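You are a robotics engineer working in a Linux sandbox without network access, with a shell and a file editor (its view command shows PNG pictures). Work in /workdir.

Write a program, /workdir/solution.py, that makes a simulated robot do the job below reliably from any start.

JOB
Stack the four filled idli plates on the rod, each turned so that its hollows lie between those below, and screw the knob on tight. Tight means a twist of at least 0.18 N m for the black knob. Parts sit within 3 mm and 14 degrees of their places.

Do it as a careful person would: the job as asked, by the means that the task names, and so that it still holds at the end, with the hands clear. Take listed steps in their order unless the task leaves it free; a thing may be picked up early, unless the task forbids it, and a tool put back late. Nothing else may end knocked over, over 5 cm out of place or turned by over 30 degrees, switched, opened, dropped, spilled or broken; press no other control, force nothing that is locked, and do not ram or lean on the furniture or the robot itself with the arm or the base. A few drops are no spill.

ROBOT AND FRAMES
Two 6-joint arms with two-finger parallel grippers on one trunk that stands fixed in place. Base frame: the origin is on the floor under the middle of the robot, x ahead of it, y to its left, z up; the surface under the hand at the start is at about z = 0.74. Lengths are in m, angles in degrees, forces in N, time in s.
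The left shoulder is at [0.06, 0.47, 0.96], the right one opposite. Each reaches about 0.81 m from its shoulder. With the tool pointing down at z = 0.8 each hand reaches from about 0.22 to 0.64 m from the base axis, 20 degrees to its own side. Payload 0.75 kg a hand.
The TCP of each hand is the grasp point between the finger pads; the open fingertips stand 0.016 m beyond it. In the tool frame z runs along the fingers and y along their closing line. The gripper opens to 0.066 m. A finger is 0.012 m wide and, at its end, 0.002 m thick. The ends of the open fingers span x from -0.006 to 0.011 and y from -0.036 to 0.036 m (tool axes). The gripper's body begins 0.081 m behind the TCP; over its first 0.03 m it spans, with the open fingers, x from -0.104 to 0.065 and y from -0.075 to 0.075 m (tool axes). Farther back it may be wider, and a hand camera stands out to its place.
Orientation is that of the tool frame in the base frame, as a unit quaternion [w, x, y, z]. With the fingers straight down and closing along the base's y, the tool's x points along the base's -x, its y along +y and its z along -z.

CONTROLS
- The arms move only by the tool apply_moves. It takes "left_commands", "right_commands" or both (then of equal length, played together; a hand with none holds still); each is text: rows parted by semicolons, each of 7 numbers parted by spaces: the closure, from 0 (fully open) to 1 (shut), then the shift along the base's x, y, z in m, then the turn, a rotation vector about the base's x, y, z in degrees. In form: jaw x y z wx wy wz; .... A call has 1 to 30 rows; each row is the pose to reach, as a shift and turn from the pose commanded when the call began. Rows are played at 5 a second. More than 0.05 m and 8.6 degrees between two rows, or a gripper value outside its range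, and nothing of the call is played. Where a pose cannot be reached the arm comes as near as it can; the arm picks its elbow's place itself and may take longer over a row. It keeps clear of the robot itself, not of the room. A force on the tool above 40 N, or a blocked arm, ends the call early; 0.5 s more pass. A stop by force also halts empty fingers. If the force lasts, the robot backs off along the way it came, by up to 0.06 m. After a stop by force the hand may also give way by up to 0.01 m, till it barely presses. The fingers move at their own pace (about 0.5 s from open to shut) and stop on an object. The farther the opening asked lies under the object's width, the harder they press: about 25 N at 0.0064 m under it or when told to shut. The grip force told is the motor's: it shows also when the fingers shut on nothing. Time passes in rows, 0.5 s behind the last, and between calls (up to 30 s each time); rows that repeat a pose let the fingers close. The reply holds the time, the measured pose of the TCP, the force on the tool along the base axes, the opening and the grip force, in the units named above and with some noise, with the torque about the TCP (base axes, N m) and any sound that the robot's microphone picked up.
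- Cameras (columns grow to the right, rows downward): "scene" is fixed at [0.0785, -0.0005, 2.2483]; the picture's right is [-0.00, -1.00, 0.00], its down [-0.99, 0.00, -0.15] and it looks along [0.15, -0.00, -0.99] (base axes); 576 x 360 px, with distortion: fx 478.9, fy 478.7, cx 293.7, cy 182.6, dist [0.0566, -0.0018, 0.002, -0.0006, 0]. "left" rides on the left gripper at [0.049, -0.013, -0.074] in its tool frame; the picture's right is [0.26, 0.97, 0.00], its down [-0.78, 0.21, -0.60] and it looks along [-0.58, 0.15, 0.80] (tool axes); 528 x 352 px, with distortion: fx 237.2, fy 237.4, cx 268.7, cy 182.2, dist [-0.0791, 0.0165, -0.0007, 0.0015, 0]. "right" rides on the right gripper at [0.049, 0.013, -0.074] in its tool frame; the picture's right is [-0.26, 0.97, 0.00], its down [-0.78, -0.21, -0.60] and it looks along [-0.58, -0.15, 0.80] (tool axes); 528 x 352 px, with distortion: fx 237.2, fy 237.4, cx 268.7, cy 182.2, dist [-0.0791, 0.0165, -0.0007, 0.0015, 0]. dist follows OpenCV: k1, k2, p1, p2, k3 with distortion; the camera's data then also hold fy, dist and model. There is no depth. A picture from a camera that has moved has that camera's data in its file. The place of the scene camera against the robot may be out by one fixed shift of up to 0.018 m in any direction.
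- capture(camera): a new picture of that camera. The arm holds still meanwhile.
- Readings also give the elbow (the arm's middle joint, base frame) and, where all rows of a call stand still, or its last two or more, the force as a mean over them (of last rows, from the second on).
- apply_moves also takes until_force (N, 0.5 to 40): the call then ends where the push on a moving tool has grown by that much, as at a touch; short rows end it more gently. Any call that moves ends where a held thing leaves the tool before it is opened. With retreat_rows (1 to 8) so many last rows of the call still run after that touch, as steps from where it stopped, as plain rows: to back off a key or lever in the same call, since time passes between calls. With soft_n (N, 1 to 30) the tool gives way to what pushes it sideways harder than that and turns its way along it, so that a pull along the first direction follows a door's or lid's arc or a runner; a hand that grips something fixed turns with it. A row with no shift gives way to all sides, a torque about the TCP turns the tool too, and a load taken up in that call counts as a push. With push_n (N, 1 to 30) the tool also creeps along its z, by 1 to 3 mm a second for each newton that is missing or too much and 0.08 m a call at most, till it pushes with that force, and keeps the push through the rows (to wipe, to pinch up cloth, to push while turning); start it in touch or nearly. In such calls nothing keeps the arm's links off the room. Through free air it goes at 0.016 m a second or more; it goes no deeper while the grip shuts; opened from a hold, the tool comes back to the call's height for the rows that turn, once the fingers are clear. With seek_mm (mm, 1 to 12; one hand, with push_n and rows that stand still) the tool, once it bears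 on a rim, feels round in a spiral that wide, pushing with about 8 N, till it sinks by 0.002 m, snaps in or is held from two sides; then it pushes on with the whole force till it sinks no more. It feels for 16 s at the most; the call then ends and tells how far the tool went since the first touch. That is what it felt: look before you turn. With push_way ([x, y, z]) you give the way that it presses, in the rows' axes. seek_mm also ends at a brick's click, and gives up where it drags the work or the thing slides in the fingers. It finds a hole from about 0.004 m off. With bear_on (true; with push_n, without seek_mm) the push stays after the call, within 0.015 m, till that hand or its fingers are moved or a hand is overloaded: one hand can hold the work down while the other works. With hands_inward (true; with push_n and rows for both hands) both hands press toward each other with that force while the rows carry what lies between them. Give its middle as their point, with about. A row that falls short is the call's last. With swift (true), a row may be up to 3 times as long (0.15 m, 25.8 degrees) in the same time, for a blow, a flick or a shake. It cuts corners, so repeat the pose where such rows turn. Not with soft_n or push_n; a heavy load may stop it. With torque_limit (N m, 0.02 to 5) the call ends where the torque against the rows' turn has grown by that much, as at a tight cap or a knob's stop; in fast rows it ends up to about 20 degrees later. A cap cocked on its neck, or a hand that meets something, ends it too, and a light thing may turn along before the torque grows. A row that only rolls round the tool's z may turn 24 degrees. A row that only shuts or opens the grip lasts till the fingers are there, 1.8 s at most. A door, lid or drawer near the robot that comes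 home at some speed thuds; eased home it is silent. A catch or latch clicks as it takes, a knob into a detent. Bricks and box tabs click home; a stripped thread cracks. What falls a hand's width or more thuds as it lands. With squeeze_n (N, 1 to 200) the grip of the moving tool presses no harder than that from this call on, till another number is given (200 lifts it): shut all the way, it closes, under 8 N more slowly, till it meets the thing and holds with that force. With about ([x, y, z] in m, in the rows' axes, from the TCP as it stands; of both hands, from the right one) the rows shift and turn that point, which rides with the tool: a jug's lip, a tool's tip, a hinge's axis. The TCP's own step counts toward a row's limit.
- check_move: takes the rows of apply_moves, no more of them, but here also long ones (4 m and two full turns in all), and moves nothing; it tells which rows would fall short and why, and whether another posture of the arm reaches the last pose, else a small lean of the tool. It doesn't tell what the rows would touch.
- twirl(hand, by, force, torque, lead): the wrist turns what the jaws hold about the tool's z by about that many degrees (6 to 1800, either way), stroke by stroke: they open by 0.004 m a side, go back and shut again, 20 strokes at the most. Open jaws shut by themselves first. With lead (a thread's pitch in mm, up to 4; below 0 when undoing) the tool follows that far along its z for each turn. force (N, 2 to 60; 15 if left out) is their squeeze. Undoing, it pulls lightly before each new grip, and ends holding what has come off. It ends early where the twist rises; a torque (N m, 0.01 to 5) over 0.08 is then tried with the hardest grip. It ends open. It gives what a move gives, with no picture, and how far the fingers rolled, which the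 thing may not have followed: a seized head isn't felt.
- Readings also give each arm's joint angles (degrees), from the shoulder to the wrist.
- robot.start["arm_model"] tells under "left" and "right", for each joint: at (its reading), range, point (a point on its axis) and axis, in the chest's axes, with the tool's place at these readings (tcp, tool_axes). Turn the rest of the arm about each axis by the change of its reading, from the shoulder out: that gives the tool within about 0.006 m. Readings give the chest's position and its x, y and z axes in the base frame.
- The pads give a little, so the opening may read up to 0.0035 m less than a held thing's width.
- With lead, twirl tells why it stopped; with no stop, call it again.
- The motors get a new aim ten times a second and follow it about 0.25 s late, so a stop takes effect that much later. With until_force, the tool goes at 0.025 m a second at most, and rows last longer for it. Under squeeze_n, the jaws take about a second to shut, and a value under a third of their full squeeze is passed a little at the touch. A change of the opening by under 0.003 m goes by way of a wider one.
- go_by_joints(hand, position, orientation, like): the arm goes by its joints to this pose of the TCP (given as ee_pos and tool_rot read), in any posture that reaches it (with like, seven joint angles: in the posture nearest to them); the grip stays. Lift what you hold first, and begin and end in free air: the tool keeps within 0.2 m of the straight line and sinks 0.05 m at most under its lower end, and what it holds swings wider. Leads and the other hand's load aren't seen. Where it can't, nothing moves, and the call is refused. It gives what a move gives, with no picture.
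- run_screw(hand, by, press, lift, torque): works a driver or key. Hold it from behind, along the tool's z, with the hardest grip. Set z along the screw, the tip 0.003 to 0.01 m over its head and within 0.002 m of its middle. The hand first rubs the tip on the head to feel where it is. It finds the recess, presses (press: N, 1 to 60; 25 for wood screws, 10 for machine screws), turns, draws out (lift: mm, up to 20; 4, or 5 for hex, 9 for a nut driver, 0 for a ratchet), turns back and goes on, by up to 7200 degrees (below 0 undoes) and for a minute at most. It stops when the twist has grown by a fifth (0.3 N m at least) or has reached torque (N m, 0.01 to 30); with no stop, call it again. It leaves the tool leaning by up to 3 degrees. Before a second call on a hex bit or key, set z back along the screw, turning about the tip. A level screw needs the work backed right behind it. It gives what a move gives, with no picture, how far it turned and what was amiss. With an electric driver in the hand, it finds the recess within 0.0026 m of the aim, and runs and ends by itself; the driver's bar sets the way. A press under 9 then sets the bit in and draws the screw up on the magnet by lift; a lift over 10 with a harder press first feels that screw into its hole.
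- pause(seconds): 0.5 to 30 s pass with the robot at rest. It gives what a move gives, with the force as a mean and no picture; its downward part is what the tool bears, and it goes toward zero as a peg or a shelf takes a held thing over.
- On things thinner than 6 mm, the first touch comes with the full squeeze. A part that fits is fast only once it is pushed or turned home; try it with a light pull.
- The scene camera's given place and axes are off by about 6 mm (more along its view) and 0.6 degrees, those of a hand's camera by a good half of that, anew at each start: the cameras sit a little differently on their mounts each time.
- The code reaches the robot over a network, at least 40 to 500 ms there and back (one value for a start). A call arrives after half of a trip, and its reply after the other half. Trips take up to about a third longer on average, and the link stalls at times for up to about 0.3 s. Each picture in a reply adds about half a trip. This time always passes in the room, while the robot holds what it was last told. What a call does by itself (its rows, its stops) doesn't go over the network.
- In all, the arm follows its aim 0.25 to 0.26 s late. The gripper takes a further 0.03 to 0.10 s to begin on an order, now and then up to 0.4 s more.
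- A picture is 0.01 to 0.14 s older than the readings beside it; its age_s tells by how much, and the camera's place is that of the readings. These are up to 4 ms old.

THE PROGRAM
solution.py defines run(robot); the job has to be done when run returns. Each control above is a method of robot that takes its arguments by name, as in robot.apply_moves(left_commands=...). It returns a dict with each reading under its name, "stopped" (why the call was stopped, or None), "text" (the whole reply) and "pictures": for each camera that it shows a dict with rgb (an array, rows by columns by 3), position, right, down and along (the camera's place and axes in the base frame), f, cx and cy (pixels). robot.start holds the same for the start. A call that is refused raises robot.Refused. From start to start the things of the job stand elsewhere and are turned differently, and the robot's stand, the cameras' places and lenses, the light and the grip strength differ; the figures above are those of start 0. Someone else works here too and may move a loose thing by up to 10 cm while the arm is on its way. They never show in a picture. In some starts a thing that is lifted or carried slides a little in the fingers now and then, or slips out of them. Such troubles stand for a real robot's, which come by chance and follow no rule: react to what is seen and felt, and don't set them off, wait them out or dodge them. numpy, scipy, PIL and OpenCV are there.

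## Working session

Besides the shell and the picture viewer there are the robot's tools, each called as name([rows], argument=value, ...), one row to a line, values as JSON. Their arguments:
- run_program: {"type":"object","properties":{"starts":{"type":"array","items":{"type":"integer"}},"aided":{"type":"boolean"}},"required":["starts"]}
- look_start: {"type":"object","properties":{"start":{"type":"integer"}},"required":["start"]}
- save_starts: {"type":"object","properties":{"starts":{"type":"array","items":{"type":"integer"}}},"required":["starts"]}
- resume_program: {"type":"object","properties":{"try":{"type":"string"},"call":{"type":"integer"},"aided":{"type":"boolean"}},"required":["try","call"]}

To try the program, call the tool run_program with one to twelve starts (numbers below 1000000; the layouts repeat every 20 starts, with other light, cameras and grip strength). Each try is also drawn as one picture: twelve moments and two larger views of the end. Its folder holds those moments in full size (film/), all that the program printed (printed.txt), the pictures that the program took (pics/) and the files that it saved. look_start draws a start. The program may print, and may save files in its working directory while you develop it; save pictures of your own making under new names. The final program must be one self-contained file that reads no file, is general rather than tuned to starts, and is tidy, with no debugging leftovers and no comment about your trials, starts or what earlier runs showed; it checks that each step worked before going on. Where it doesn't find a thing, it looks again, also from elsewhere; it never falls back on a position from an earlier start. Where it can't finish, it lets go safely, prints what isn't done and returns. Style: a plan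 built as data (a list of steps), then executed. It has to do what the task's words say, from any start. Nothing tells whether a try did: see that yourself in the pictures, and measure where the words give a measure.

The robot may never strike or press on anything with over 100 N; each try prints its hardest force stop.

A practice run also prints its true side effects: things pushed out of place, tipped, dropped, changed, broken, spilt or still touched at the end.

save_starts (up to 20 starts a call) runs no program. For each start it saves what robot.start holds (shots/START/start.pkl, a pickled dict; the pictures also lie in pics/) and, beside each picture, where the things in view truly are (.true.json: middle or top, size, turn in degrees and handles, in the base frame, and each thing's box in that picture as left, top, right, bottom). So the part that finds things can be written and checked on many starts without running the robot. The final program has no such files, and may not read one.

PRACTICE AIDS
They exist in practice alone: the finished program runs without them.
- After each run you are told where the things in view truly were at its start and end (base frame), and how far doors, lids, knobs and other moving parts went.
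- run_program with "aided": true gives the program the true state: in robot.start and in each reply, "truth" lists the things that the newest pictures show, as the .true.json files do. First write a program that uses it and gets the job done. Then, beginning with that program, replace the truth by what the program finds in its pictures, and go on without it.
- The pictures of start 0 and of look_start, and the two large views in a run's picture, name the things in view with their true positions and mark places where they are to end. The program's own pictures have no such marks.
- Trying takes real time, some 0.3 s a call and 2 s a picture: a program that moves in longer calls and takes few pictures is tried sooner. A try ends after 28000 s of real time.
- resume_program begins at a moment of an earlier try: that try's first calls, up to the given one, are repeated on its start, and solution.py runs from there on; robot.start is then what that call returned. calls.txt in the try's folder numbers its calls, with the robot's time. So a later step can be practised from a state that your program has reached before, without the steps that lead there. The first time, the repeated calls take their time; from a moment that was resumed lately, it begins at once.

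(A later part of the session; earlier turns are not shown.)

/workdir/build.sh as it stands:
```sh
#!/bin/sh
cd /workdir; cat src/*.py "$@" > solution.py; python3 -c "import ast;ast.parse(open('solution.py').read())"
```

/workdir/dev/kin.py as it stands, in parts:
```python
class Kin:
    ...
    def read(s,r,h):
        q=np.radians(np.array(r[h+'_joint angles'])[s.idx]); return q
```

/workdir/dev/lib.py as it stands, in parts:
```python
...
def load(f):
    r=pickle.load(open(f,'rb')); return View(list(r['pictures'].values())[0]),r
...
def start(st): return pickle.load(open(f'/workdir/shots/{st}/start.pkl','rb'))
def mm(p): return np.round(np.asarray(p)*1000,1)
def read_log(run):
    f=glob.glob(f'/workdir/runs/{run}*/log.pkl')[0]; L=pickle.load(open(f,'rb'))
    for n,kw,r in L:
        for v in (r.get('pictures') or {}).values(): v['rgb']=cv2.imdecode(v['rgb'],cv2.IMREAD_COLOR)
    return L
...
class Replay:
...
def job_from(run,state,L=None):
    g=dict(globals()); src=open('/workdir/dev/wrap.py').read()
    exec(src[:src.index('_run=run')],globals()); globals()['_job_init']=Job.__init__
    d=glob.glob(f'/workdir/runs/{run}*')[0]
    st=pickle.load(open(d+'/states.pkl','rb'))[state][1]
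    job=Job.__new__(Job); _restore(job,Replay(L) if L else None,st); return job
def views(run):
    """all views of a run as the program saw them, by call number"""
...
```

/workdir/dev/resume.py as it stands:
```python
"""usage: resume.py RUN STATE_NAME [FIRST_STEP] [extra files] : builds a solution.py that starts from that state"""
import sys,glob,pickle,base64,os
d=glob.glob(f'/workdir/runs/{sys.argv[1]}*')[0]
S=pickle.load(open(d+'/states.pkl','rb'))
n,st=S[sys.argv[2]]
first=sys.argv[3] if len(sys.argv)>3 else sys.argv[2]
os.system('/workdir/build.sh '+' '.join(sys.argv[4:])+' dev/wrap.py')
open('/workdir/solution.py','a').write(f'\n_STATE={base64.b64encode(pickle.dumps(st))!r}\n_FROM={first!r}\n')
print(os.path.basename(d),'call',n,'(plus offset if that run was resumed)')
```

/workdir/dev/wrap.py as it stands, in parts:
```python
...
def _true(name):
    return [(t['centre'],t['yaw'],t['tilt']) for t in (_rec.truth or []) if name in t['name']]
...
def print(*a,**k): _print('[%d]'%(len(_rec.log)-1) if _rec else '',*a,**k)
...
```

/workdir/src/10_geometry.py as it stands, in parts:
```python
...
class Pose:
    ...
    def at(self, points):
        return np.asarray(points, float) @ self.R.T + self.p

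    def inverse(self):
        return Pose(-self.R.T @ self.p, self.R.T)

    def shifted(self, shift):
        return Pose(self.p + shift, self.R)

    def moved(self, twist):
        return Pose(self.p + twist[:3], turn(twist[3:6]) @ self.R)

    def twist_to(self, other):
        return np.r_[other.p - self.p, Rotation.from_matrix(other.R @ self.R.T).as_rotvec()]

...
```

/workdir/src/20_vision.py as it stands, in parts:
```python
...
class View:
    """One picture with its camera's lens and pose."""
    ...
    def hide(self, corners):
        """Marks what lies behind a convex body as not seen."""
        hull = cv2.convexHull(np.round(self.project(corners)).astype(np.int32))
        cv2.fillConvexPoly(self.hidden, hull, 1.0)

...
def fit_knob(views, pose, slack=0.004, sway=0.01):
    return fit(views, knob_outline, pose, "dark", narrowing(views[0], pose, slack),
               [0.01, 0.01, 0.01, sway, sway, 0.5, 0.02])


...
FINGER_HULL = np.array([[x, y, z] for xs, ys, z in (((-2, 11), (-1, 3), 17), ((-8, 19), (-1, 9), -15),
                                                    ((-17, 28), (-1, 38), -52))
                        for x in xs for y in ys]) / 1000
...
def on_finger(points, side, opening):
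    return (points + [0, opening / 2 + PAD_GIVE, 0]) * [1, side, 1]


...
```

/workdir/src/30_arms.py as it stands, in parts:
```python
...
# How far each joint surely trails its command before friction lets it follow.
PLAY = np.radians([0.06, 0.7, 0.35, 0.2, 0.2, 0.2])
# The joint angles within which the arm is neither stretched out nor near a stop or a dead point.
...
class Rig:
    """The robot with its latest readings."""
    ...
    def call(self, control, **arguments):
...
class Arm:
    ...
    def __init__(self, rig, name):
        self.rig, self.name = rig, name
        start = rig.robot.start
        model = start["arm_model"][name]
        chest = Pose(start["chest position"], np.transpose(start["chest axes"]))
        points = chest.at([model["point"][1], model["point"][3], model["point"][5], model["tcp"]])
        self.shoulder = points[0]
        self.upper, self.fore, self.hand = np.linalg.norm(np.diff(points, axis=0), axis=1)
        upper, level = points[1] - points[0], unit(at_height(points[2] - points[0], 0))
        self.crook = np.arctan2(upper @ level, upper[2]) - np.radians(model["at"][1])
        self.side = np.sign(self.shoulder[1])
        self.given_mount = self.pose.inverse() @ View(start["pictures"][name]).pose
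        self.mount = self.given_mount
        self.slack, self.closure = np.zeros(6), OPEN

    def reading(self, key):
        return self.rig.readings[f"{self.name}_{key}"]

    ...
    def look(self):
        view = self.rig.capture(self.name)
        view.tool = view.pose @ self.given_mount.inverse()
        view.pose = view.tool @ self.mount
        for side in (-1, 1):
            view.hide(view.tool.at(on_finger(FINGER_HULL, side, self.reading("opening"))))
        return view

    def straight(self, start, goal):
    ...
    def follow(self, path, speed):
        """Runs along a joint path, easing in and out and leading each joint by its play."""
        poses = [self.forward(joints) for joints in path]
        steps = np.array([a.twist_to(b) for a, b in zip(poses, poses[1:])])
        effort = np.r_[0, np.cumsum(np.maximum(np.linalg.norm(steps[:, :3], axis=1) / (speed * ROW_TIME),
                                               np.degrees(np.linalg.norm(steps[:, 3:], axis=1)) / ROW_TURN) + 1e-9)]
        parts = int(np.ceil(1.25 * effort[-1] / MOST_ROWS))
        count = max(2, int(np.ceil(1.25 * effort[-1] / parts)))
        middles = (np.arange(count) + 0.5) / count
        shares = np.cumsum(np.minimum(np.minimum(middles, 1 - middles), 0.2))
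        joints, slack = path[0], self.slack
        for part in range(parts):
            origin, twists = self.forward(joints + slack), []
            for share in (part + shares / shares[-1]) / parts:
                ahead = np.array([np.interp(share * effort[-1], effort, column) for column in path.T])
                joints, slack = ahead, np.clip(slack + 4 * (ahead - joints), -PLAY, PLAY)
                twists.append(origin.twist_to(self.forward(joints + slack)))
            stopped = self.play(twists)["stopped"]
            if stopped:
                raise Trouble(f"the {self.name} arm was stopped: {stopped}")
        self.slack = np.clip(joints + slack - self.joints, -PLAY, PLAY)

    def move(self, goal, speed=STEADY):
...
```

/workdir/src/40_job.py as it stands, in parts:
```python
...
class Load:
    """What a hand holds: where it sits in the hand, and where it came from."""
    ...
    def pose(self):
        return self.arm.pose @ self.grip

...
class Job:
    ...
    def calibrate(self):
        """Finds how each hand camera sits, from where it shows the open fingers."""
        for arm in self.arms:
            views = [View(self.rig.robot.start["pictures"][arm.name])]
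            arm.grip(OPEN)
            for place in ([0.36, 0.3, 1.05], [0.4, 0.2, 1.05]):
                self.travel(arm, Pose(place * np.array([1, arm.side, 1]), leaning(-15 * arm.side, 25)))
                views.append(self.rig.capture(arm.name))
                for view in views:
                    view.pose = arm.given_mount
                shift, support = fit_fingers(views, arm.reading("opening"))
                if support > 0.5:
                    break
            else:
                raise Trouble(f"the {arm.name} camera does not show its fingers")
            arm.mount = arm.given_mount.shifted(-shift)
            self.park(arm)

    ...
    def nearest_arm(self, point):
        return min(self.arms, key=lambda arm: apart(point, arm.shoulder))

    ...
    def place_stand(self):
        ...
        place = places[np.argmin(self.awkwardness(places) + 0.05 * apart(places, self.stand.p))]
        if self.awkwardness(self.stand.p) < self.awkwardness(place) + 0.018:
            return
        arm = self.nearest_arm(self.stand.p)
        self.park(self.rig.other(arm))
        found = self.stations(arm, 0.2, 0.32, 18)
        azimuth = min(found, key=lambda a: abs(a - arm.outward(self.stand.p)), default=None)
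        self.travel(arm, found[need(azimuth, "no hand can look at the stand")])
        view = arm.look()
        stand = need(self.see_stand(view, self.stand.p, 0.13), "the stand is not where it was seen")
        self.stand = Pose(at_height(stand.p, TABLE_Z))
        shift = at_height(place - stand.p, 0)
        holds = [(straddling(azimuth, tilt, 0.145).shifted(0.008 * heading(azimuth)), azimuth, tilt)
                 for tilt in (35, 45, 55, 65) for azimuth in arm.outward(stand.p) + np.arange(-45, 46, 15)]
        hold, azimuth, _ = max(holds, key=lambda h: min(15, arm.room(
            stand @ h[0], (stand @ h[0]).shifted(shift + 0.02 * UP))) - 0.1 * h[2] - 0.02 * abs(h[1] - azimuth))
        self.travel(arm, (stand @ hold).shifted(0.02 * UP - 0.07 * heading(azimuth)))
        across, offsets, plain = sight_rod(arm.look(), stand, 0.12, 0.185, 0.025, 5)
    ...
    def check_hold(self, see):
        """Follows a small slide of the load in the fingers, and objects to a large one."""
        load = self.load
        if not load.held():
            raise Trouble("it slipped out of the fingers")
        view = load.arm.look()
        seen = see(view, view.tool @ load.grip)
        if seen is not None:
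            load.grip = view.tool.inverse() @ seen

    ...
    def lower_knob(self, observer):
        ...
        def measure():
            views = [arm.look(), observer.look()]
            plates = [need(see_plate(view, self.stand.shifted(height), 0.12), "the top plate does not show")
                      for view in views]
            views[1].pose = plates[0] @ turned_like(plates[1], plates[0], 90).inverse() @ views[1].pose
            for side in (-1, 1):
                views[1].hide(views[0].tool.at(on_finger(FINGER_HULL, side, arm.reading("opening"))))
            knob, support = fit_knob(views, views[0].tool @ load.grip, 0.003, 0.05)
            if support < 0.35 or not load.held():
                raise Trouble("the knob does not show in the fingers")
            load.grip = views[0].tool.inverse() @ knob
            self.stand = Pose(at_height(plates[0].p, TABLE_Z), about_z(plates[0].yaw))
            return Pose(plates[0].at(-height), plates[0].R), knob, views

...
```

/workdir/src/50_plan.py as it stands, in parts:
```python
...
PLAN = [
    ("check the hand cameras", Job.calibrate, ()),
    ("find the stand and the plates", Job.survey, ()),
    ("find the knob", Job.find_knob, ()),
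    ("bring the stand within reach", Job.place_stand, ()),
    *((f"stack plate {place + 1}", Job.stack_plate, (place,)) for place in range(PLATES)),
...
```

```bash
cd /workdir && cat > /tmp/a.py <<'E'
exec(open('/workdir/dev/lib.py').read())
np.set_printoptions(precision=2,suppress=True,linewidth=220,formatter={'float':lambda x:'%6.2f'%x})
def track(L,job,name,lo,hi,start=None):
    arm=job.arms[name=='right']; job.rig.readings=start or L[0][2]
    cmd=arm.pose; q0=arm.joints; c0=q0
    for i,(n,kw,r) in enumerate(L):
        if i==0 or 'left_ee_pos' not in r: continue
        job.rig.readings=r
        if f'{name}_commands' in kw:
            row=np.array(kw[f'{name}_commands'].split(';')[-1].split(),float)
            cmd=cmd.moved(np.r_[row[1:4],np.radians(row[4:])])
            q=arm.joints; c=arm.inverse(cmd)
            if lo<=i<=hi: print('%3d'%i,'dc',np.degrees(c-c0),'dq',np.degrees(q-q0),'slack',np.degrees(c-q),'q',np.round(np.degrees(q[[1,2,4]])).astype(int))
            q0,c0=q,c
L=read_log('014'); job=job_from('014','end',L)
S=pickle.load(open('/workdir/runs/014_start4/states.pkl','rb'))
track(L,job,'right',20,108,list(S.values())[0][1]['readings'])
E
python3 /tmp/a.py
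```

```text
 21 dc [ 0.   -8.08 -0.15 -6.9   5.26  8.56] dq [-0.1  -6.06 -0.71 -5.19  5.85  6.95] slack [ 1.58  1.59  0.33  0.6  -6.07 -0.81] q [ 15 127  45]
 22 dc [  1.15 -22.49 -12.09 -15.44  27.88  23.67] dq [  1.13 -20.24 -14.46 -13.1   27.59  23.  ] slack [ 1.6  -0.66  2.7  -1.73 -5.79 -0.14] q [ -5 112  73]
 24 dc [ 35.37  46.94 -68.62 -25.15   3.93  88.97] dq [ 36.49  44.2  -65.11 -25.43  -1.59  87.95] slack [ 0.48  2.07 -0.81 -1.46 -0.27  0.88] q [39 47 71]
 25 dc [-0.4  -2.23  3.69  2.39 -3.12 -0.37] dq [-0.06  0.06  2.95  1.95 -3.07 -0.07] slack [ 0.15 -0.21 -0.07 -1.02 -0.32  0.58] q [39 50 68]
 26 dc [-0.34 -2.21  0.62  0.47  0.25 -0.17] dq [-0.3  -1.6  -0.01  0.51  0.73  0.11] slack [ 0.11 -0.82  0.56 -1.06 -0.8   0.3 ] q [38 50 69]
 31 dc [-0.62  3.54 -1.58  3.32  0.75 -0.56] dq [-0.79  0.48 -0.17  3.68  0.29 -0.73] slack [ 0.28  2.23 -0.85 -1.42 -0.34  0.47] q [38 50 69]
 32 dc [ 0.15  1.71 -0.99 -0.43  0.3   0.41] dq [-0.06  1.72 -0.65 -0.32 -0.05  0.32] slack [ 0.49  2.23 -1.19 -1.53  0.    0.55] q [40 49 69]
 33 dc [ 0.22 -0.51 -0.09 -0.12  0.2  -0.13] dq [ 0.17  0.06 -0.8  -0.35  0.73  0.2 ] slack [ 0.54  1.66 -0.48 -1.31 -0.52  0.23] q [40 49 70]
 34 dc [ 0.05 -0.82  0.77  0.39 -0.53 -0.27] dq [ 0.09 -0.13  0.21  0.15 -0.38 -0.28] slack [ 0.5   0.98  0.08 -1.06 -0.66  0.23] q [40 49 69]
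 35 dc [-0.12 -0.09  0.4   0.09 -0.08  0.27] dq [-0.02  0.15  0.25  0.07 -0.05 -0.06] slack [ 0.4   0.73  0.23 -1.05 -0.7   0.56] q [40 49 69]
 36 dc [-0.02 -0.18  0.18  0.01 -0.05  0.13] dq [ 0.08 -0.06  0.45 -0.18 -0.24  0.57] slack [ 0.29  0.62 -0.04 -0.86 -0.5   0.12] q [40 49 69]
 37 dc [-0.1  -0.15 -0.63  0.18  0.36 -0.47] dq [-0.06  0.02 -0.19  0.19  0.5  -0.16] slack [ 0.24  0.45 -0.47 -0.86 -0.65 -0.19] q [40 49 69]
 38 dc [-0.05 -0.14 -0.06 -0.01 -0.42 -0.29] dq [-0.01 -0.03 -0.17  0.44 -0.73 -0.56] slack [ 0.2   0.34 -0.36 -1.31 -0.33  0.07] q [40 49 69]
 41 dc [-0.13  0.77  1.67 -0.25 -1.06 -0.47] dq [-0.25 -0.13  1.76 -0.09 -1.16 -0.84] slack [ 0.31  1.23 -0.45 -1.47 -0.23  0.44] q [40 51 68]
 42 dc [ 0.12  0.89 -0.77 -0.14  0.5   0.57] dq [ 0.   -0.02  0.21 -0.36  0.04  0.49] slack [ 0.43  2.14 -1.44 -1.25  0.23  0.53] q [40 51 68]
 43 dc [ 0.11  0.29 -0.8   0.41  0.42  0.08] dq [-0.01  0.01 -0.3   0.58  0.15 -0.  ] slack [ 0.55  2.43 -1.94 -1.43  0.51  0.61] q [40 51 68]
 46 dc [-0.22 -0.44  1.07  0.59 -1.16 -0.55] dq [ 0.06  0.15 -0.51 -0.04 -0.17  0.17] slack [ 0.27  1.83 -0.36 -0.8  -0.48 -0.11] q [40 50 68]
 47 dc [-0.15 -1.12  0.95  0.27 -0.61 -0.35] dq [-0.12  0.01  0.53  0.82 -0.53 -0.77] slack [ 0.24  0.7   0.06 -1.34 -0.56  0.32] q [40 51 67]
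 48 dc [-0.03 -0.24  0.31 -0.54 -0.02  0.43] dq [-0.04 -0.04  0.52 -0.28 -0.23  0.14] slack [ 0.25  0.49 -0.15 -1.6  -0.34  0.6 ] q [40 51 67]
 49 dc [ 0.01 -0.24 -0.65 -0.26  0.38  0.27] dq [-0.02  0.08 -0.48 -0.52  0.85  0.38] slack [ 0.28  0.18 -0.32 -1.34 -0.8   0.49] q [40 51 68]
 50 dc [ 0.1  -0.3   0.71  0.39 -0.65 -0.39] dq [-0.02 -0.16  0.49  0.44 -0.8   0.03] slack [ 0.39  0.04 -0.11 -1.39 -0.65  0.07] q [40 51 67]
 51 dc [ 0.04 -0.15 -0.66 -0.4   0.38 -0.14] dq [ 0.06 -0.04 -0.   -0.37 -0.01 -0.28] slack [ 0.37 -0.07 -0.76 -1.41 -0.26  0.22] q [40 51 67]
 52 dc [-0.09 -0.09 -0.23  0.4   0.19  0.4 ] dq [-0.03 -0.03  0.03  0.33 -0.07  0.25] slack [ 0.31 -0.13 -1.03 -1.34 -0.    0.36] q [40 51 67]
 53 dc [ 0.07 -0.07 -0.23 -0.39  0.23 -0.41] dq [-0.   -0.02 -0.25 -0.33  0.34 -0.26] slack [ 0.38 -0.18 -1.01 -1.41 -0.12  0.21] q [40 51 67]
 56 dc [ 0.11  1.89 -1.15 -0.36  1.18  0.43] dq [ 0.02  0.04 -1.34 -0.29  1.39  0.22] slack [ 0.46  1.68 -0.81 -1.48 -0.33  0.41] q [40 50 69]
 57 dc [ 0.07  0.45  0.65  0.4  -0.38 -0.03] dq [-0.01 -0.17  0.7   0.18 -0.74 -0.02] slack [ 0.55  2.3  -0.86 -1.26  0.03  0.4 ] q [39 50 68]
 58 dc [ 0.09  0.62 -0.74 -0.4   0.42  0.04] dq [ 0.12  0.36  0.03 -0.13  0.29  0.16] slack [ 0.53  2.56 -1.63 -1.53  0.16  0.27] q [40 51 68]
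 59 dc [-0.12  0.23 -0.48  0.2   0.09 -0.4 ] dq [ 0.02  0.35 -0.52 -0.06  0.21 -0.27] slack [ 0.39  2.44 -1.6  -1.28  0.05  0.14] q [40 50 68]
 60 dc [-0.05 -0.61  0.23  0.19 -0.42  0.4 ] dq [ 0.03  0.06 -0.59 -0.05 -0.36  0.08] slack [ 0.31  1.77 -0.78 -1.03 -0.01  0.46] q [40 49 68]
 61 dc [-0.07 -0.85  0.7   0.16  0.36  0.02] dq [-0.07 -0.03  0.1   0.38  0.41 -0.06] slack [ 0.31  0.94 -0.18 -1.24 -0.07  0.55] q [40 50 68]
 62 dc [-0.   -0.14  0.51 -0.4  -0.4   0.12] dq [ 0.02 -0.04  0.16 -0.37  0.01  0.24] slack [ 0.29  0.84  0.18 -1.28 -0.48  0.42] q [40 50 68]
 63 dc [-0.02 -0.11  0.36  0.39 -0.19 -0.4 ] dq [ 0.01  0.06  0.37 -0.04  0.08  0.16] slack [ 0.26  0.67  0.17 -0.85 -0.74 -0.14] q [40 50 68]
 66 dc [ 0.28  0.2  -1.27 -0.83  0.87  0.62] dq [ 0.03 -0.09  0.13 -0.31 -0.14 -0.02] slack [ 0.51  0.96 -1.23 -1.36  0.26  0.49] q [40 50 68]
 67 dc [ 0.13  0.72 -0.8  -0.11  0.65  0.23] dq [ 0.04  0.   -0.39 -0.09  0.53  0.1 ] slack [ 0.6   1.68 -1.65 -1.38  0.38  0.62] q [40 50 69]
 68 dc [ 0.1   0.56 -0.4  -0.03  0.11  0.14] dq [ 0.12 -0.06 -0.67 -0.02  0.3   0.27] slack [ 0.58  2.29 -1.38 -1.39  0.19  0.49] q [40 49 69]
 69 dc [-0.09  0.2   0.69 -0.01 -0.4  -0.39] dq [ 0.07  0.15 -0.04 -0.15 -0.17 -0.08] slack [ 0.42  2.34 -0.65 -1.25 -0.04  0.19] q [40 49 69]
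 70 dc [-0.09  0.05  0.34  0.4  -0.04 -0.05] dq [-0.    0.03  0.48  0.21 -0.09 -0.01] slack [ 0.34  2.35 -0.79 -1.05  0.01  0.15] q [40 50 69]
 71 dc [-0.08 -0.01 -0.58 -0.34  0.2  -0.04] dq [ 0.    0.18 -0.33 -0.06  0.29  0.03] slack [ 0.26  2.16 -1.05 -1.33 -0.08  0.08] q [40 49 69]
 72 dc [-0.08 -0.92  0.7  -0.02 -0.3  -0.06] dq [-0.04  0.11 -0.2  -0.03  0.26 -0.11] slack [ 0.21  1.13 -0.15 -1.32 -0.64  0.13] q [41 49 69]
 73 dc [-0.05 -0.54  0.45  0.13 -0.53  0.23] dq [-0.01 -0.1   0.35  0.05 -0.42  0.05] slack [ 0.18  0.68 -0.05 -1.24 -0.75  0.31] q [40 49 69]
 76 dc [-0.01 -0.02 -0.89 -0.29  0.5   0.01] dq [-0.13  0.04 -0.65 -0.08  0.42 -0.06] slack [ 0.3   0.63 -0.29 -1.46 -0.67  0.39] q [41 49 69]
 77 dc [ 0.12 -0.01  0.67 -0.06 -0.38  0.17] dq [-0.03 -0.09  0.54  0.09 -0.58 -0.09] slack [ 0.44  0.71 -0.16 -1.61 -0.47  0.65] q [40 49 69]
 78 dc [ 0.15  0.31 -0.61 -0.14  0.41  0.15] dq [ 0.02  0.06 -0.11 -0.34  0.19  0.09] slack [ 0.57  0.95 -0.66 -1.42 -0.24  0.71] q [40 49 69]
 79 dc [ 0.13 -0.   -0.08  0.4   0.1   0.06] dq [ 0.31 -0.11 -0.11 -0.02  0.14  0.33] slack [ 0.39  1.06 -0.63 -0.99 -0.28  0.44] q [40 49 69]
 80 dc [-0.18  0.59  0.38  0.21 -0.17 -0.39] dq [-0.    0.02  0.69  0.17 -0.67  0.  ] slack [ 0.21  1.64 -0.94 -0.95  0.21  0.04] q [40 50 69]
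 81 dc [-0.18  0.47 -0.62  0.04  0.63 -0.27] dq [-0.06  0.1  -0.14  0.15  0.61  0.01] slack [ 0.09  2.01 -1.42 -1.06  0.23 -0.24] q [40 50 69]
 82 dc [-0.12 -0.06 -0.43 -0.4  -0.01 -0.27] dq [-0.25 -0.06 -0.61  0.01  0.42 -0.72] slack [ 0.21  2.01 -1.24 -1.48 -0.19  0.21] q [40 49 70]
 83 dc [ 0.12  0.14  0.66 -0.13 -0.38  0.45] dq [-0.04 -0.04  0.12 -0.25 -0.52  0.34] slack [ 0.37  2.19 -0.69 -1.36 -0.06  0.33] q [40 49 69]
 86 dc [ 0.12 -0.74  0.55  0.56 -0.44  0.11] dq [ 0.02  0.03  0.64  0.43 -0.63 -0.02] slack [ 0.47  1.42 -0.78 -1.23  0.13  0.46] q [40 50 68]
 87 dc [ 0.11 -0.88 -0.58 -0.4   0.35  0.12] dq [ 0.07  0.08 -0.75 -0.22  0.89  0.15] slack [ 0.51  0.45 -0.61 -1.41 -0.4   0.44] q [41 49 69]
 90 dc [ 0.01 -0.36  1.83  0.59 -1.75 -0.5 ] dq [ 0.03 -0.18  1.3   0.41 -1.8  -0.32] slack [ 0.49  0.27 -0.08 -1.23 -0.35  0.25] q [40 50 67]
 93 dc [-0.24 -0.46  1.84  0.38 -1.35 -0.42] dq [-0.03 -0.77  1.55  0.18 -1.44 -0.41] slack [ 0.29  0.58  0.2  -1.04 -0.26  0.24] q [40 52 66]
 96 dc [-0.11  1.63 -1.63 -0.08  1.55  0.  ] dq [-0.04 -0.19 -0.05  0.13  1.34 -0.02] slack [ 0.22  2.41 -1.38 -1.24 -0.04  0.26] q [39 52 67]
 99 dc [-0.09  0.8  -1.14 -0.25  0.36 -0.23] dq [-0.12  0.8  -1.19  0.03  0.4  -0.08] slack [ 0.25  2.4  -1.33 -1.52 -0.08  0.11] q [40 51 68]
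102 dc [ 0.43  1.32 -2.49 -1.1   2.28  0.88] dq [ 0.23  1.2  -2.09 -1.19  2.    0.52] slack [ 0.45  2.53 -1.73 -1.43  0.2   0.48] q [41 49 70]
105 dc [-0.16 -2.67  3.59  0.96 -3.13 -0.6 ] dq [-0.13 -0.48  2.13  0.46 -2.22 -0.1 ] slack [ 0.43  0.33 -0.27 -0.92 -0.7  -0.03] q [41 51 68]
108 dc [0. 0. 0. 0. 0. 0.] dq [ 0.01 -0.07  0.27  0.52 -0.63 -0.46] slack [ 0.42  0.41 -0.54 -1.45 -0.07  0.44] q [41 51 67]
```

```bash
cd /workdir && cat > /tmp/a.py <<'E'
exec(open('/workdir/dev/lib.py').read())
np.set_printoptions(precision=2,suppress=True,linewidth=220,formatter={'float':lambda x:'%6.2f'%x})
L=read_log('014'); job=job_from('014','end',L)
a=job.arms[0]; q0=None
for i,(n,kw,r) in enumerate(L):
    if 'left_ee_pos' not in r or not 27<=i<=60: continue
    job.rig.readings=r; q=a.joints
    if q0 is not None: print(i,list(kw)[0][:5],np.degrees(q-q0),mm(a.pose.p-p0),r['left_wrist_force'])
    q0=q; p0=a.pose.p
L,V,job=views('014')
for i,v in V.items():
    if v.camera=='right' and i>30:
        job.rig.readings=v.readings; t=job.arms[1].pose.twist_to(v.tool); print(i,mm(t[:3]),np.degrees(t[3:]))
E
python3 /tmp/a.py
```

```text
31 right [ 0.2   0.15 -0.26 -0.25  0.03  0.35] [ 1.3 -0.6  0.5] [-5.5, 7.2, -0.4]
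32 right [ 0.04 -0.01  0.02 -0.07 -0.16  0.08] [ 0.3 -0.3  0.2] [-3.9, 6.3, -0.6]
33 right [-0.    0.03 -0.07  0.    0.04 -0.  ] [ 0.1 -0.2  0.2] [-3.8, 6.3, 0.1]
34 right [-0.02 -0.08  0.11  0.1  -0.13 -0.07] [0.  0.2 0. ] [-2.8, 5.3, 0.1]
35 right [ 0.01  0.02 -0.04 -0.    0.02  0.01] [ 0.1 -0.1  0.1] [-2.9, 5.4, -0.4]
36 right [ 0.01  0.02 -0.04 -0.    0.02  0.01] [ 0.1 -0.1  0.1] [-3.3, 5.3, 0.7]
37 right [-0.    0.03 -0.06  0.    0.02 -0.  ] [ 0.1 -0.2  0.1] [-2.9, 4.7, 0.2]
38 right [ 0.02  0.   -0.02 -0.01  0.02  0.02] [0.1 0.  0.1] [-3.2, 4.4, 0.4]
41 right [-0.04  0.04 -0.04  0.06 -0.   -0.18] [ 0.  -0.3  0. ] [-2.1, 3.8, -0.2]
42 right [ 0.02  0.01 -0.01 -0.01  0.    0.02] [0.1 0.  0. ] [-2.1, 3.3, 0.5]
43 right [-0.01  0.02 -0.02  0.01  0.   -0.01] [ 0.  -0.1  0. ] [-1.5, 3.4, 0.4]
46 right [ 0.01  0.02 -0.03 -0.    0.    0.01] [ 0.1 -0.1  0. ] [-2.3, 3.1, 1.5]
47 right [0. 0. 0. 0. 0. 0.] [0. 0. 0.] [-1.6, 3.0, 0.2]
48 right [ 0.01  0.02 -0.03 -0.    0.    0.01] [ 0.1 -0.1  0. ] [-1.8, 2.9, 1.3]
49 right [0. 0. 0. 0. 0. 0.] [0. 0. 0.] [-1.6, 2.8, 1.5]
50 right [-0.01  0.02 -0.    0.01 -0.02 -0.01] [ 0.  -0.1 -0.1] [-2.1, 1.3, 0.7]
51 right [ 0.02  0.01 -0.01 -0.01  0.    0.02] [0.1 0.  0. ] [-2.0, 1.9, 1.1]
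52 right [0. 0. 0. 0. 0. 0.] [0. 0. 0.] [-1.2, 2.3, 1.3]
53 right [0. 0. 0. 0. 0. 0.] [0. 0. 0.] [-1.8, 2.6, 0.4]
56 right [-0.01  0.02 -0.    0.01 -0.02 -0.01] [ 0.  -0.1 -0.1] [-0.4, 1.6, 1.5]
57 right [ 0.02  0.02  0.   -0.01 -0.02  0.02] [ 0.1  0.  -0.1] [-1.3, 1.8, 1.0]
58 right [0. 0. 0. 0. 0. 0.] [0. 0. 0.] [-2.0, 1.6, 0.6]
59 right [0. 0. 0. 0. 0. 0.] [0. 0. 0.] [-1.1, 2.5, -0.1]
60 right [ 0.    0.01  0.01  0.   -0.02 -0.  ] [ 0.   0.  -0.1] [-1.5, 1.0, 1.3]
39 [-0.9  1.1  0.6] [0.14 0.05 0.05]
44 [-0.6  1.7  2. ] [ 0.12 -0.01  0.04]
54 [-0.9  1.1  1. ] [ 0.13  0.08 -0.02]
64 [-1.3  1.1  0.9] [0.14 0.06 0.12]
74 [-0.9  0.8  0.7] [0.05 0.09 0.1 ]
84 [-0.8  1.2  0.3] [0.04 0.05 0.08]
88 [-0.9  1.1  0.7] [ 0.07  0.04 -0.  ]
91 [-0.9  1.1  0.7] [0.12 0.06 0.08]
94 [-0.9  1.1  0.7] [ 0.19 -0.04  0.14]
97 [-0.7  1.   0.6] [0.05 0.12 0.11]
100 [-0.8  1.   0.7] [0.08 0.08 0.05]
103 [-0.8  0.9  0.5] [0.13 0.06 0.08]
106 [-0.9  1.   0.8] [0.12 0.   0.05]
```

```bash
cd /workdir && cat > /tmp/a.py <<'E'
exec(open('/workdir/dev/lib.py').read())
np.set_printoptions(precision=2,suppress=True,linewidth=220,formatter={'float':lambda x:'%6.2f'%x})
for run in ('011_start9','014'):
  L,V,job=views(run)
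  last={}
  for i,v in V.items():
    if v.camera=='scene': continue
    job.rig.readings=v.readings; a=job.arms[v.camera=='right']; t=a.pose.twist_to(v.tool)
    if i-last.get(v.camera,-99)<12 and i>40: continue
    last[v.camera]=i
    print(i,v.camera[0],'world',mm(t[:3]),'tool',mm(a.pose.R.T@t[:3]),np.degrees(t[3:]),'at',a.pose.p,a.reading('opening'), L[i][2]['pictures'][v.camera]['age_s'])
print(L[i][2]['pictures'][v.camera].keys(), L[i][2].keys(), L[i][2]['text'])
E
python3 /tmp/a.py
```

```text
3 l world [-0.1  0.2 -0.1] tool [ 0.2  0.2 -0. ] [ 0.03  0.02 -0.05] at [0.36 0.3  1.05] 0.0662 0.035
7 r world [-0.2 -0.2 -0.3] tool [ 0.4 -0.1  0.2] [ 0.01  0.05 -0.  ] at [ 0.36 -0.3   1.05] 0.0659 0.034
11 r world [-0.6  0.3 -0.1] tool [0.1 0.7 0.1] [ 0.07  0.03 -0.08] at [ 0.39 -0.11  1.  ] 0.0659 0.052
13 r world [-0.9  0.5 -0.2] tool [ 0.5  0.9 -0.1] [-0.   -0.03  0.08] at [ 0.41 -0.06  0.93] 0.0659 0.045
34 l world [-0.2  0.1 -0.2] tool [ 0.2 -0.1  0.2] [ 0.05  0.07 -0.11] at [0.34 0.26 0.9 ] 0.0662 0.035
36 l world [-0.5 -0.3  0.3] tool [-0.5 -0.4  0.1] [-0.01 -0.09 -0.  ] at [0.37 0.3  0.82] 0.0662 0.043
48 l world [-0.4 -0.5  0.2] tool [-0.5 -0.3  0.3] [-0.04 -0.06 -0.07] at [0.37 0.22 0.78] 0.0214 0.037
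61 r world [-0.4  0.8 -0.6] tool [-0.1  0.8  0.7] [-0.06  0.06 -0.04] at [ 0.25 -0.16  1.05] 0.0658 0.021
81 r world [-1.7 -0.9 -0.1] tool [-0.1  1.9  0.3] [ 0.02 -0.   -0.05] at [ 0.44 -0.19  1.05] 0.0658 0.025
99 r world [-1.3 -0.7  0.2] tool [-0.2  1.5 -0.1] [-0.04 -0.01 -0.1 ] at [ 0.44 -0.19  1.04] 0.0658 0.031
111 r world [-1.5 -0.9 -0.1] tool [-0.   1.7  0.2] [-0.09  0.05 -0.09] at [ 0.44 -0.19  1.04] 0.0658 0.042
123 r world [-1.4 -0.7  0. ] tool [-0.1  1.5  0.1] [ 0.01  0.03 -0.02] at [ 0.44 -0.19  1.04] 0.0658 0.041
134 l world [-0.5  0.5  0.1] tool [ 0.7  0.3 -0.1] [-0.15  0.06 -0.1 ] at [0.33 0.43 0.92] 0.0655 0.028
146 l world [-0.2  0.5  0.1] tool [-0.2  0.5  0. ] [ 0.05 -0.01 -0.04] at [0.37 0.42 0.78] 0.0655 0.021
158 r world [-0.3  0.7  0. ] tool [ 0.   0.8 -0. ] [ 0.06 -0.04 -0.02] at [ 0.21 -0.1   1.04] 0.0658 0.048
178 r world [-1.3 -0.4  0.1] tool [ 0.1  1.4 -0.1] [ 0.15  0.08 -0.08] at [ 0.38 -0.22  1.04] 0.0658 0.046
190 r world [-1.2 -0.7 -0. ] tool [ 0.4  1.4 -0.2] [ 0.01  0.06 -0.01] at [ 0.38 -0.22  1.04] 0.0658 0.049
203 r world [-0.8 -0.1 -0.3] tool [0.6 0.5 0.3] [-0.05 -0.03  0.03] at [ 0.41 -0.26  0.9 ] 0.0658 0.027
219 r world [-0.8  0.3  0.2] tool [-0.   0.9 -0.1] [ 0.05 -0.07 -0.07] at [ 0.45 -0.25  0.78] 0.0656 0.023
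231 l world [-0.2 -0.2  0.1] tool [ 0.  -0.3 -0.1] [ 0.05 -0.06 -0.1 ] at [0.22 0.02 1.04] 0.066 0.053
245 l world [-0.4 -0.2 -0.2] tool [-0.2 -0.3  0.3] [-0.01  0.02 -0.04] at [0.4  0.1  1.04] 0.066 0.029
258 l world [-0.3 -0.3  0.1] tool [-0.3 -0.2  0.1] [-0.05  0.04 -0.07] at [0.4  0.1  1.04] 0.066 0.025
272 l world [-0.5 -0.5 -0. ] tool [-0.6 -0.3  0.3] [ 0.01  0.01 -0.05] at [0.4  0.1  1.03] 0.066 0.037
275 r world [-0.9  0.1 -0.2] tool [0.8 0.4 0.2] [ 0.05  0.2  -0.16] at [ 0.35 -0.43  0.91] 0.0663 0.033
288 r world [-1.   0.1  0.5] tool [ 0.1  0.9 -0.6] [-0.05 -0.08 -0.03] at [ 0.4  -0.44  1.01] 0.0201 0.023
296 l world [ 0.6 -1.5  0.6] tool [-1.7 -0.5  0.1] [-0.35 -0.12 -0.02] at [0.24 0.03 1.03] 0.066 0.03
313 l world [-0.5 -0.7 -0.1] tool [-0.7 -0.   0.5] [-0.06 -0.02 -0.07] at [0.43 0.08 1.03] 0.066 0.032
326 l world [-0.6 -0.5 -0. ] tool [-0.6 -0.3  0.4] [-0.08  0.04 -0.14] at [0.43 0.08 1.03] 0.066 0.035
3 r world [-0.3  0.6 -0.1] tool [-0.   0.6  0.1] [0.   0.03 0.01] at [ 0.28 -0.25  1.04] 0.0659 0.045
5 r world [-0.8  0.8  0.1] tool [-0.2  1.1 -0. ] [0.03 0.11 0.11] at [ 0.26 -0.31  0.89] 0.0659 0.037
7 r world [-0.2  0.9  0.2] tool [-0.6  0.8 -0.2] [0.05 0.03 0.02] at [ 0.27 -0.31  0.88] 0.0659 0.016
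9 r world [-1.5  0.9  0.8] tool [-1.5  1.2 -0.1] [0.11 0.06 0.11] at [ 0.32 -0.33  0.85] 0.0659 0.034
13 r world [-1.9  1.   0.7] tool [-1.7  1.5  0. ] [0.1  0.09 0.02] at [ 0.33 -0.29  0.81] 0.0659 0.048
15 r world [-1.4  1.2  0.4] tool [-1.6  1.   0.3] [0.01 0.11 0.01] at [ 0.33 -0.28  0.79] 0.0659 0.023
18 r world [-1.3  0.8  0.8] tool [-1.4  1.  -0.1] [0.   0.12 0.02] at [ 0.33 -0.28  0.78] 0.0659 0.027
20 r world [-1.7  0.9  0.9] tool [-1.6  1.3 -0.2] [0.08 0.09 0.04] at [ 0.33 -0.27  0.78] 0.0299 0.017
23 r world [-1.6  0.8  0.9] tool [-1.5  1.3 -0.3] [ 0.06  0.02 -0.02] at [ 0.33 -0.27  0.99] 0.0299 0.018
27 r world [-0.8  1.1  0.8] tool [-0.8  1.2 -0.5] [0.09 0.05 0.02] at [0.38 0.05 0.99] 0.0299 0.024
29 r world [-0.9  1.2  0.7] tool [-0.9  1.4 -0.4] [0.14 0.01 0.11] at [0.38 0.05 0.99] 0.0299 0.039
30 l world [ 0.3 -0.4  0.1] tool [-0.5 -0.   0.1] [-0.11  0.02  0.07] at [0.28 0.14 0.98] 0.0659 0.038
39 r world [-0.9  1.1  0.6] tool [-0.7  1.3 -0.2] [0.14 0.05 0.05] at [0.38 0.06 0.97] 0.0299 0.026
40 l world [-0.7 -0.9  0.2] tool [-0.3 -1.1 -0.1] [-0.04 -0.02  0.11] at [0.28 0.14 0.98] 0.0659 0.026
54 r world [-0.9  1.1  1. ] tool [-0.9  1.4 -0.6] [ 0.13  0.08 -0.02] at [0.38 0.05 0.97] 0.0299 0.04
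55 l world [-0.6 -0.5  0.3] tool [-0.1 -0.7 -0.2] [-0.05 -0.04  0.05] at [0.28 0.14 0.98] 0.0659 0.036
74 r world [-0.9  0.8  0.7] tool [-0.5  1.2 -0.5] [0.05 0.09 0.1 ] at [0.38 0.05 0.96] 0.0299 0.039
75 l world [-0.5 -0.4 -0. ] tool [ 0.  -0.6  0. ] [ 0.01 -0.03  0.02] at [0.28 0.14 0.98] 0.0659 0.039
88 r world [-0.9  1.1  0.7] tool [-0.7  1.3 -0.3] [ 0.07  0.04 -0.  ] at [0.38 0.05 0.97] 0.0299 0.023
89 l world [-0.5 -0.6  0.3] tool [-0.3 -0.8 -0.2] [-0.05  0.05  0.01] at [0.28 0.14 0.98] 0.0659 0.043
100 r world [-0.8  1.   0.7] tool [-0.7  1.2 -0.4] [0.08 0.08 0.05] at [0.38 0.05 0.96] 0.0299 0.049
101 l world [-0.5 -0.7  0.3] tool [-0.4 -0.8 -0.1] [-0.08 -0.04  0.02] at [0.28 0.14 0.98] 0.0659 0.025
114 l world [-0.6 -0.4 -0. ] tool [ 0.  -0.8  0. ] [-0.03  0.06 -0.02] at [0.37 0.05 1.01] 0.0659 0.043
dict_keys(['position', 'right', 'down', 'along', 'f', 'cx', 'cy', 'fy', 'dist', 'model', 'age_s', 'rgb']) dict_keys(['stopped', 'text', 'taken', 'truth', 'pictures']) taken
```

```bash
cd /workdir && cat > /tmp/a.py <<'E'
exec(open('/workdir/dev/lib.py').read())
np.set_printoptions(precision=2,suppress=True,linewidth=220,formatter={'float':lambda x:'%6.2f'%x})
for run in ('011_start4','011_start9','011_start0'):
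  L=read_log(run); rig=Rig(Replay(L))
  for arm in rig.arms:
    name=arm.name; rig.readings=L[0][2]; cmd=arm.pose; q0=arm.joints; D=[]
    for i,(n,kw,r) in enumerate(L):
        if i==0 or 'left_ee_pos' not in r or r['stopped']: continue
        rig.readings=r
        if f'{name}_commands' in kw:
            row=np.array(kw[f'{name}_commands'].split(';')[-1].split(),float)
            cmd=cmd.moved(np.r_[row[1:4],np.radians(row[4:])])
            q=arm.joints; c=arm.inverse(cmd)
            D.append((i,np.degrees(q-q0),np.degrees(c-q),np.degrees(q),arm.reading('opening'))); q0=q
    print(run,name)
    for j in range(6):
        # pairs of nearby calls with opposite motion
        w=[];
        for a in range(len(D)):
            for b in range(a+1,min(a+8,len(D))):
                A,B=D[a],D[b]
                if np.abs(A[3]-B[3])[:3].max()<8 and abs(A[4]-B[4])<0.005 and A[1][j]*B[1][j]<0 and 0.25<abs(A[1][j])<4 and 0.25<abs(B[1][j])<4:
                    w.append(((A[2][j]-B[2][j])*np.sign(A[1][j]),A[3][1]))
        w=np.array(w)
        if len(w): print('  joint',j,len(w),'band pct 10/50/90',np.percentile(w[:,0],[10,50,90]), 'by shoulder angle',[round(np.median(w[(w[:,1]>=lo)&(w[:,1]<lo+20),0]),2) if ((w[:,1]>=lo)&(w[:,1]<lo+20)).any() else None for lo in (-10,10,30,50)] if j in(1,2) else '')
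E
python3 /tmp/a.py 2>&1 | sed 's/np.float64//g'
```

```text
011_start4 left
  joint 0 1 band pct 10/50/90 [ -0.00  -0.00  -0.00] by shoulder angle 
  joint 1 1 band pct 10/50/90 [  1.93   1.93   1.93] by shoulder angle [None, None, (1.93), None]
  joint 2 11 band pct 10/50/90 [  0.47   0.78   0.97] by shoulder angle [None, (0.78), None, None]
  joint 3 25 band pct 10/50/90 [ -0.23   0.50   1.05] by shoulder angle 
  joint 4 20 band pct 10/50/90 [ -0.02   0.23   0.65] by shoulder angle 
  joint 5 29 band pct 10/50/90 [ -0.29   0.15   0.63] by shoulder angle 
011_start4 right
  joint 1 15 band pct 10/50/90 [  0.98   2.91   3.31] by shoulder angle [None, (1.81), (2.95), None]
  joint 2 30 band pct 10/50/90 [  0.06   0.65   1.08] by shoulder angle [None, (0.86), (0.51), None]
  joint 3 56 band pct 10/50/90 [ -0.34  -0.00   0.32] by shoulder angle 
  joint 4 55 band pct 10/50/90 [ -0.38   0.07   0.55] by shoulder angle 
  joint 5 96 band pct 10/50/90 [ -0.26   0.01   0.36] by shoulder angle 
011_start9 left
  joint 0 3 band pct 10/50/90 [  0.35   0.41   0.44] by shoulder angle 
  joint 1 14 band pct 10/50/90 [  2.21   2.66   3.09] by shoulder angle [None, (2.73), (2.6), None]
  joint 2 82 band pct 10/50/90 [ -0.19   0.47   1.29] by shoulder angle [None, (0.84), (0.43), None]
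  joint 3 84 band pct 10/50/90 [ -0.32   0.11   0.53] by shoulder angle 
  joint 4 70 band pct 10/50/90 [ -0.42   0.13   0.58] by shoulder angle 
  joint 5 96 band pct 10/50/90 [ -0.38   0.01   0.47] by shoulder angle 
011_start9 right
  joint 0 3 band pct 10/50/90 [  0.18   0.27   0.36] by shoulder angle 
  joint 1 8 band pct 10/50/90 [ -1.40   0.51   2.57] by shoulder angle [None, (0.51), None, None]
  joint 2 25 band pct 10/50/90 [  0.53   0.92   1.34] by shoulder angle [None, (0.92), None, None]
  joint 3 50 band pct 10/50/90 [ -0.39   0.07   0.45] by shoulder angle 
  joint 4 34 band pct 10/50/90 [  0.01   0.29   0.69] by shoulder angle 
  joint 5 52 band pct 10/50/90 [ -0.44   0.00   0.51] by shoulder angle 
011_start0 left
  joint 0 6 band pct 10/50/90 [ -0.00   0.30   0.43] by shoulder angle 
  joint 1 18 band pct 10/50/90 [  2.05   2.35   2.74] by shoulder angle [(2.4), (2.27), (2.12), None]
  joint 2 32 band pct 10/50/90 [  0.24   0.58   0.93] by shoulder angle [(1.14), (0.52), None, None]
  joint 3 53 band pct 10/50/90 [ -0.87   0.01   0.48] by shoulder angle 
  joint 4 53 band pct 10/50/90 [ -0.07   0.23   0.67] by shoulder angle 
  joint 5 40 band pct 10/50/90 [ -0.93  -0.06   0.27] by shoulder angle 
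011_start0 right
  joint 2 4 band pct 10/50/90 [  0.30   0.53   0.67] by shoulder angle [None, (0.39), (0.67), None]
  joint 3 6 band pct 10/50/90 [ -0.51  -0.13   0.12] by shoulder angle 
  joint 4 3 band pct 10/50/90 [ -0.20  -0.13  -0.13] by shoulder angle 
  joint 5 8 band pct 10/50/90 [ -1.00  -0.19   0.62] by shoulder angle 
```

```bash
cd /workdir && python3 - <<'E'
f='src/30_arms.py'; s=open(f).read()
s=s.replace("PLAY = np.radians([0.06, 0.7, 0.35, 0.2, 0.2, 0.2])","PLAY = np.radians([0.1, 0.95, 0.3, 0.03, 0.08, 0.0])")
s=s.replace('''        view.tool = view.pose @ self.given_mount.inverse()
        view.pose = view.tool @ self.mount
        for side in (-1, 1):
            view.hide(view.tool.at(on_finger(FINGER_HULL, side, self.reading("opening"))))
        return view
''','''        view.pose = self.pose @ self.mount
        self.hide_fingers(view)
        return view

    def hide_fingers(self, view):
        for side in (-1, 1):
            view.hide(self.pose.at(on_finger(FINGER_HULL, side, self.reading("opening"))))
''')
s=s.replace('''        self.given_mount = self.pose.inverse() @ View(start["pictures"][name]).pose
        self.mount = self.given_mount
''','''        self.mount = self.pose.inverse() @ View(start["pictures"][name]).pose
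''')
s=s.replace('''        self.slack = np.clip(joints + slack - self.joints, -PLAY, PLAY)
''','''        stuck = np.abs(self.joints - path[0]) < 0.4 * np.abs(path[-1] - path[0]) - np.radians(0.03)
        self.slack = np.clip(joints + slack - self.joints, -PLAY, PLAY) * np.where(stuck, 0.8, 1.0)
''')
open(f,'w').write(s)
f='src/40_job.py'; s=open(f).read()
s=s.replace("view.pose = arm.given_mount","view.pose = arm.mount").replace("arm.mount = arm.given_mount.shifted(-shift)","arm.mount = arm.mount.shifted(-shift)")
s=s.replace('''        view = arm.look()
        self.load = Load(arm, view.tool.inverse() @ (see(view, thing) or thing), balls)''','''        self.load = Load(arm, arm.pose.inverse() @ (see(arm.look(), thing) or thing), balls)''')
s=s.replace('''        view = load.arm.look()
        seen = see(view, view.tool @ load.grip)
        if seen is not None:
            load.grip = view.tool.inverse() @ seen''','''        seen = see(load.arm.look(), load.pose)
        if seen is not None:
            load.grip = load.arm.pose.inverse() @ seen''')
s=s.replace('''            for side in (-1, 1):
                views[1].hide(views[0].tool.at(on_finger(FINGER_HULL, side, arm.reading("opening"))))
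            knob, support = fit_knob(views, views[0].tool @ load.grip, 0.003, 0.05)''','''            arm.hide_fingers(views[1])
            knob, support = fit_knob(views, load.pose, 0.003, 0.05)''')
s=s.replace("load.grip = views[0].tool.inverse() @ knob","load.grip = arm.pose.inverse() @ knob")
open(f,'w').write(s)
E
grep -n "\.tool\b\|given_mount" src/*.py
cat > dev/x1.py <<'E'

def _exp(job):
    arm=job.nearest_arm(job.stand.p)
    def show(r):
        print(r['text'][r['text'].index('chest axes'):].split('\n',1)[1], arm.reading('joint angles'), arm.reading('moment'), arm.reading('wrist_force'), arm.pose.p, arm.reading('opening'))
        print('   knob',_true('knob'),'rod',_true('rod'),'plates',[t[1] for t in sorted(_true('plate'),key=lambda t:t[0][2])], r['t'])
    for by in (360,720,1800):
        r=job.rig.call('twirl',hand=arm.name,by=by,force=15,lead=1.25,torque=0.3); arm.look(); show(r)
PLAN.append(('exp',_exp,()))
E
python3 dev/resume.py 014_start4 end exp dev/x1.py; tail -2 runs/014_start4/calls.txt;  head -2 runs/014_start4/calls.txt
```

```text
014_start4 call 125 (plus offset if that run was resumed)
406 546.6 s apply_moves
407 546.8 s capture
1 1.5 s apply_moves
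2 4.0 s apply_moves
```

resume_program(try="014_start4", call=407, aided=true)

```text
start 4: the program ran to its end; ended at 664 s after 6 calls; force stops 0; side effects: idli knob is still touched; picture: runs/015_start4/film.png
truly, at the start (base frame, m): idli stand rod middle [0.519, 0.038, 0.835], turned -97.0 degrees; idli plate middle [0.368, 0.448, 0.762], turned 103.0 degrees; idli plate middle [0.379, 0.249, 0.762], turned 125.0 degrees; idli plate middle [0.393, -0.171, 0.762], turned 156.0 degrees; idli plate middle [0.403, -0.37, 0.762], turned 114.0 degrees; black knob middle [0.326, -0.274, 0.76], turned 93.0 degrees; long brown tray middle [0.398, -0.271, 0.746], turned -87.0 degrees; long green tray middle [0.374, 0.349, 0.746], turned -87.0 degrees
truly, at the end (base frame, m): idli stand rod middle [0.369, 0.057, 0.835], turned -102.0 degrees; idli plate middle [0.368, 0.057, 0.824], turned 82.0 degrees; idli plate middle [0.369, 0.056, 0.788], turned 132.0 degrees; idli plate middle [0.368, 0.057, 0.86], turned 127.0 degrees; idli plate middle [0.368, 0.057, 0.896], turned 82.0 degrees; black knob middle [0.368, 0.057, 0.937], turned 82.0 degrees; long green tray middle [0.374, 0.348, 0.746], turned -87.0 degrees; long brown tray middle [0.398, -0.271, 0.746], turned -87.0 degrees
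[0] == exp 546.6
[1]   stopped: the arm has no room for the strokes
[2] fingers rolled: 153.0
strokes: 5
stopped: the arm has no room for the strokes [54.1, 34.6, 0.0, 61.5, -2.9, 84.3, -175.4] [-0.23, 0.27, 0.03] [1.7, -0.3, -0.2] [0.3713 0.058  0.9414] 0.0287
[2]    knob [([0.369, 0.057, 0.937], -105.0, 0)] rod [([0.369, 0.057, 0.835], -102.0, 0)] plates [132.0, 82.0, 127.0, 82.0] 579.8
[3]   stopped: the arm has no room for the strokes
[4] fingers rolled: 3.0
strokes: 3
stopped: the arm has no room for the strokes [54.4, 34.5, 0.0, 61.8, -3.8, 84.3, -175.2] [-0.03, 0.35, 0.04] [5.7, -3.4, 2.1] [0.3705 0.0587 0.9411] 0.0287
[4]    knob [([0.368, 0.057, 0.937], -106.0, 0)] rod [([0.368, 0.057, 0.835], -102.0, 0)] plates [132.0, 82.0, 127.0, 82.0] 606.7
[5]   stopped: the arm has no room for the strokes
[6] fingers rolled: 177.0
strokes: 6
stopped: the arm has no room for the strokes [54.5, 34.5, 0.0, 60.8, -3.8, 85.4, -175.3] [-0.16, 0.32, 0.03] [3.0, -1.1, 0.8] [0.3703 0.0585 0.9468] 0.0304
[6]    knob [([0.368, 0.057, 0.937], 82.0, 0)] rod [([0.369, 0.057, 0.835], -102.0, 0)] plates [132.0, 82.0, 127.0, 82.0] 663.2
```

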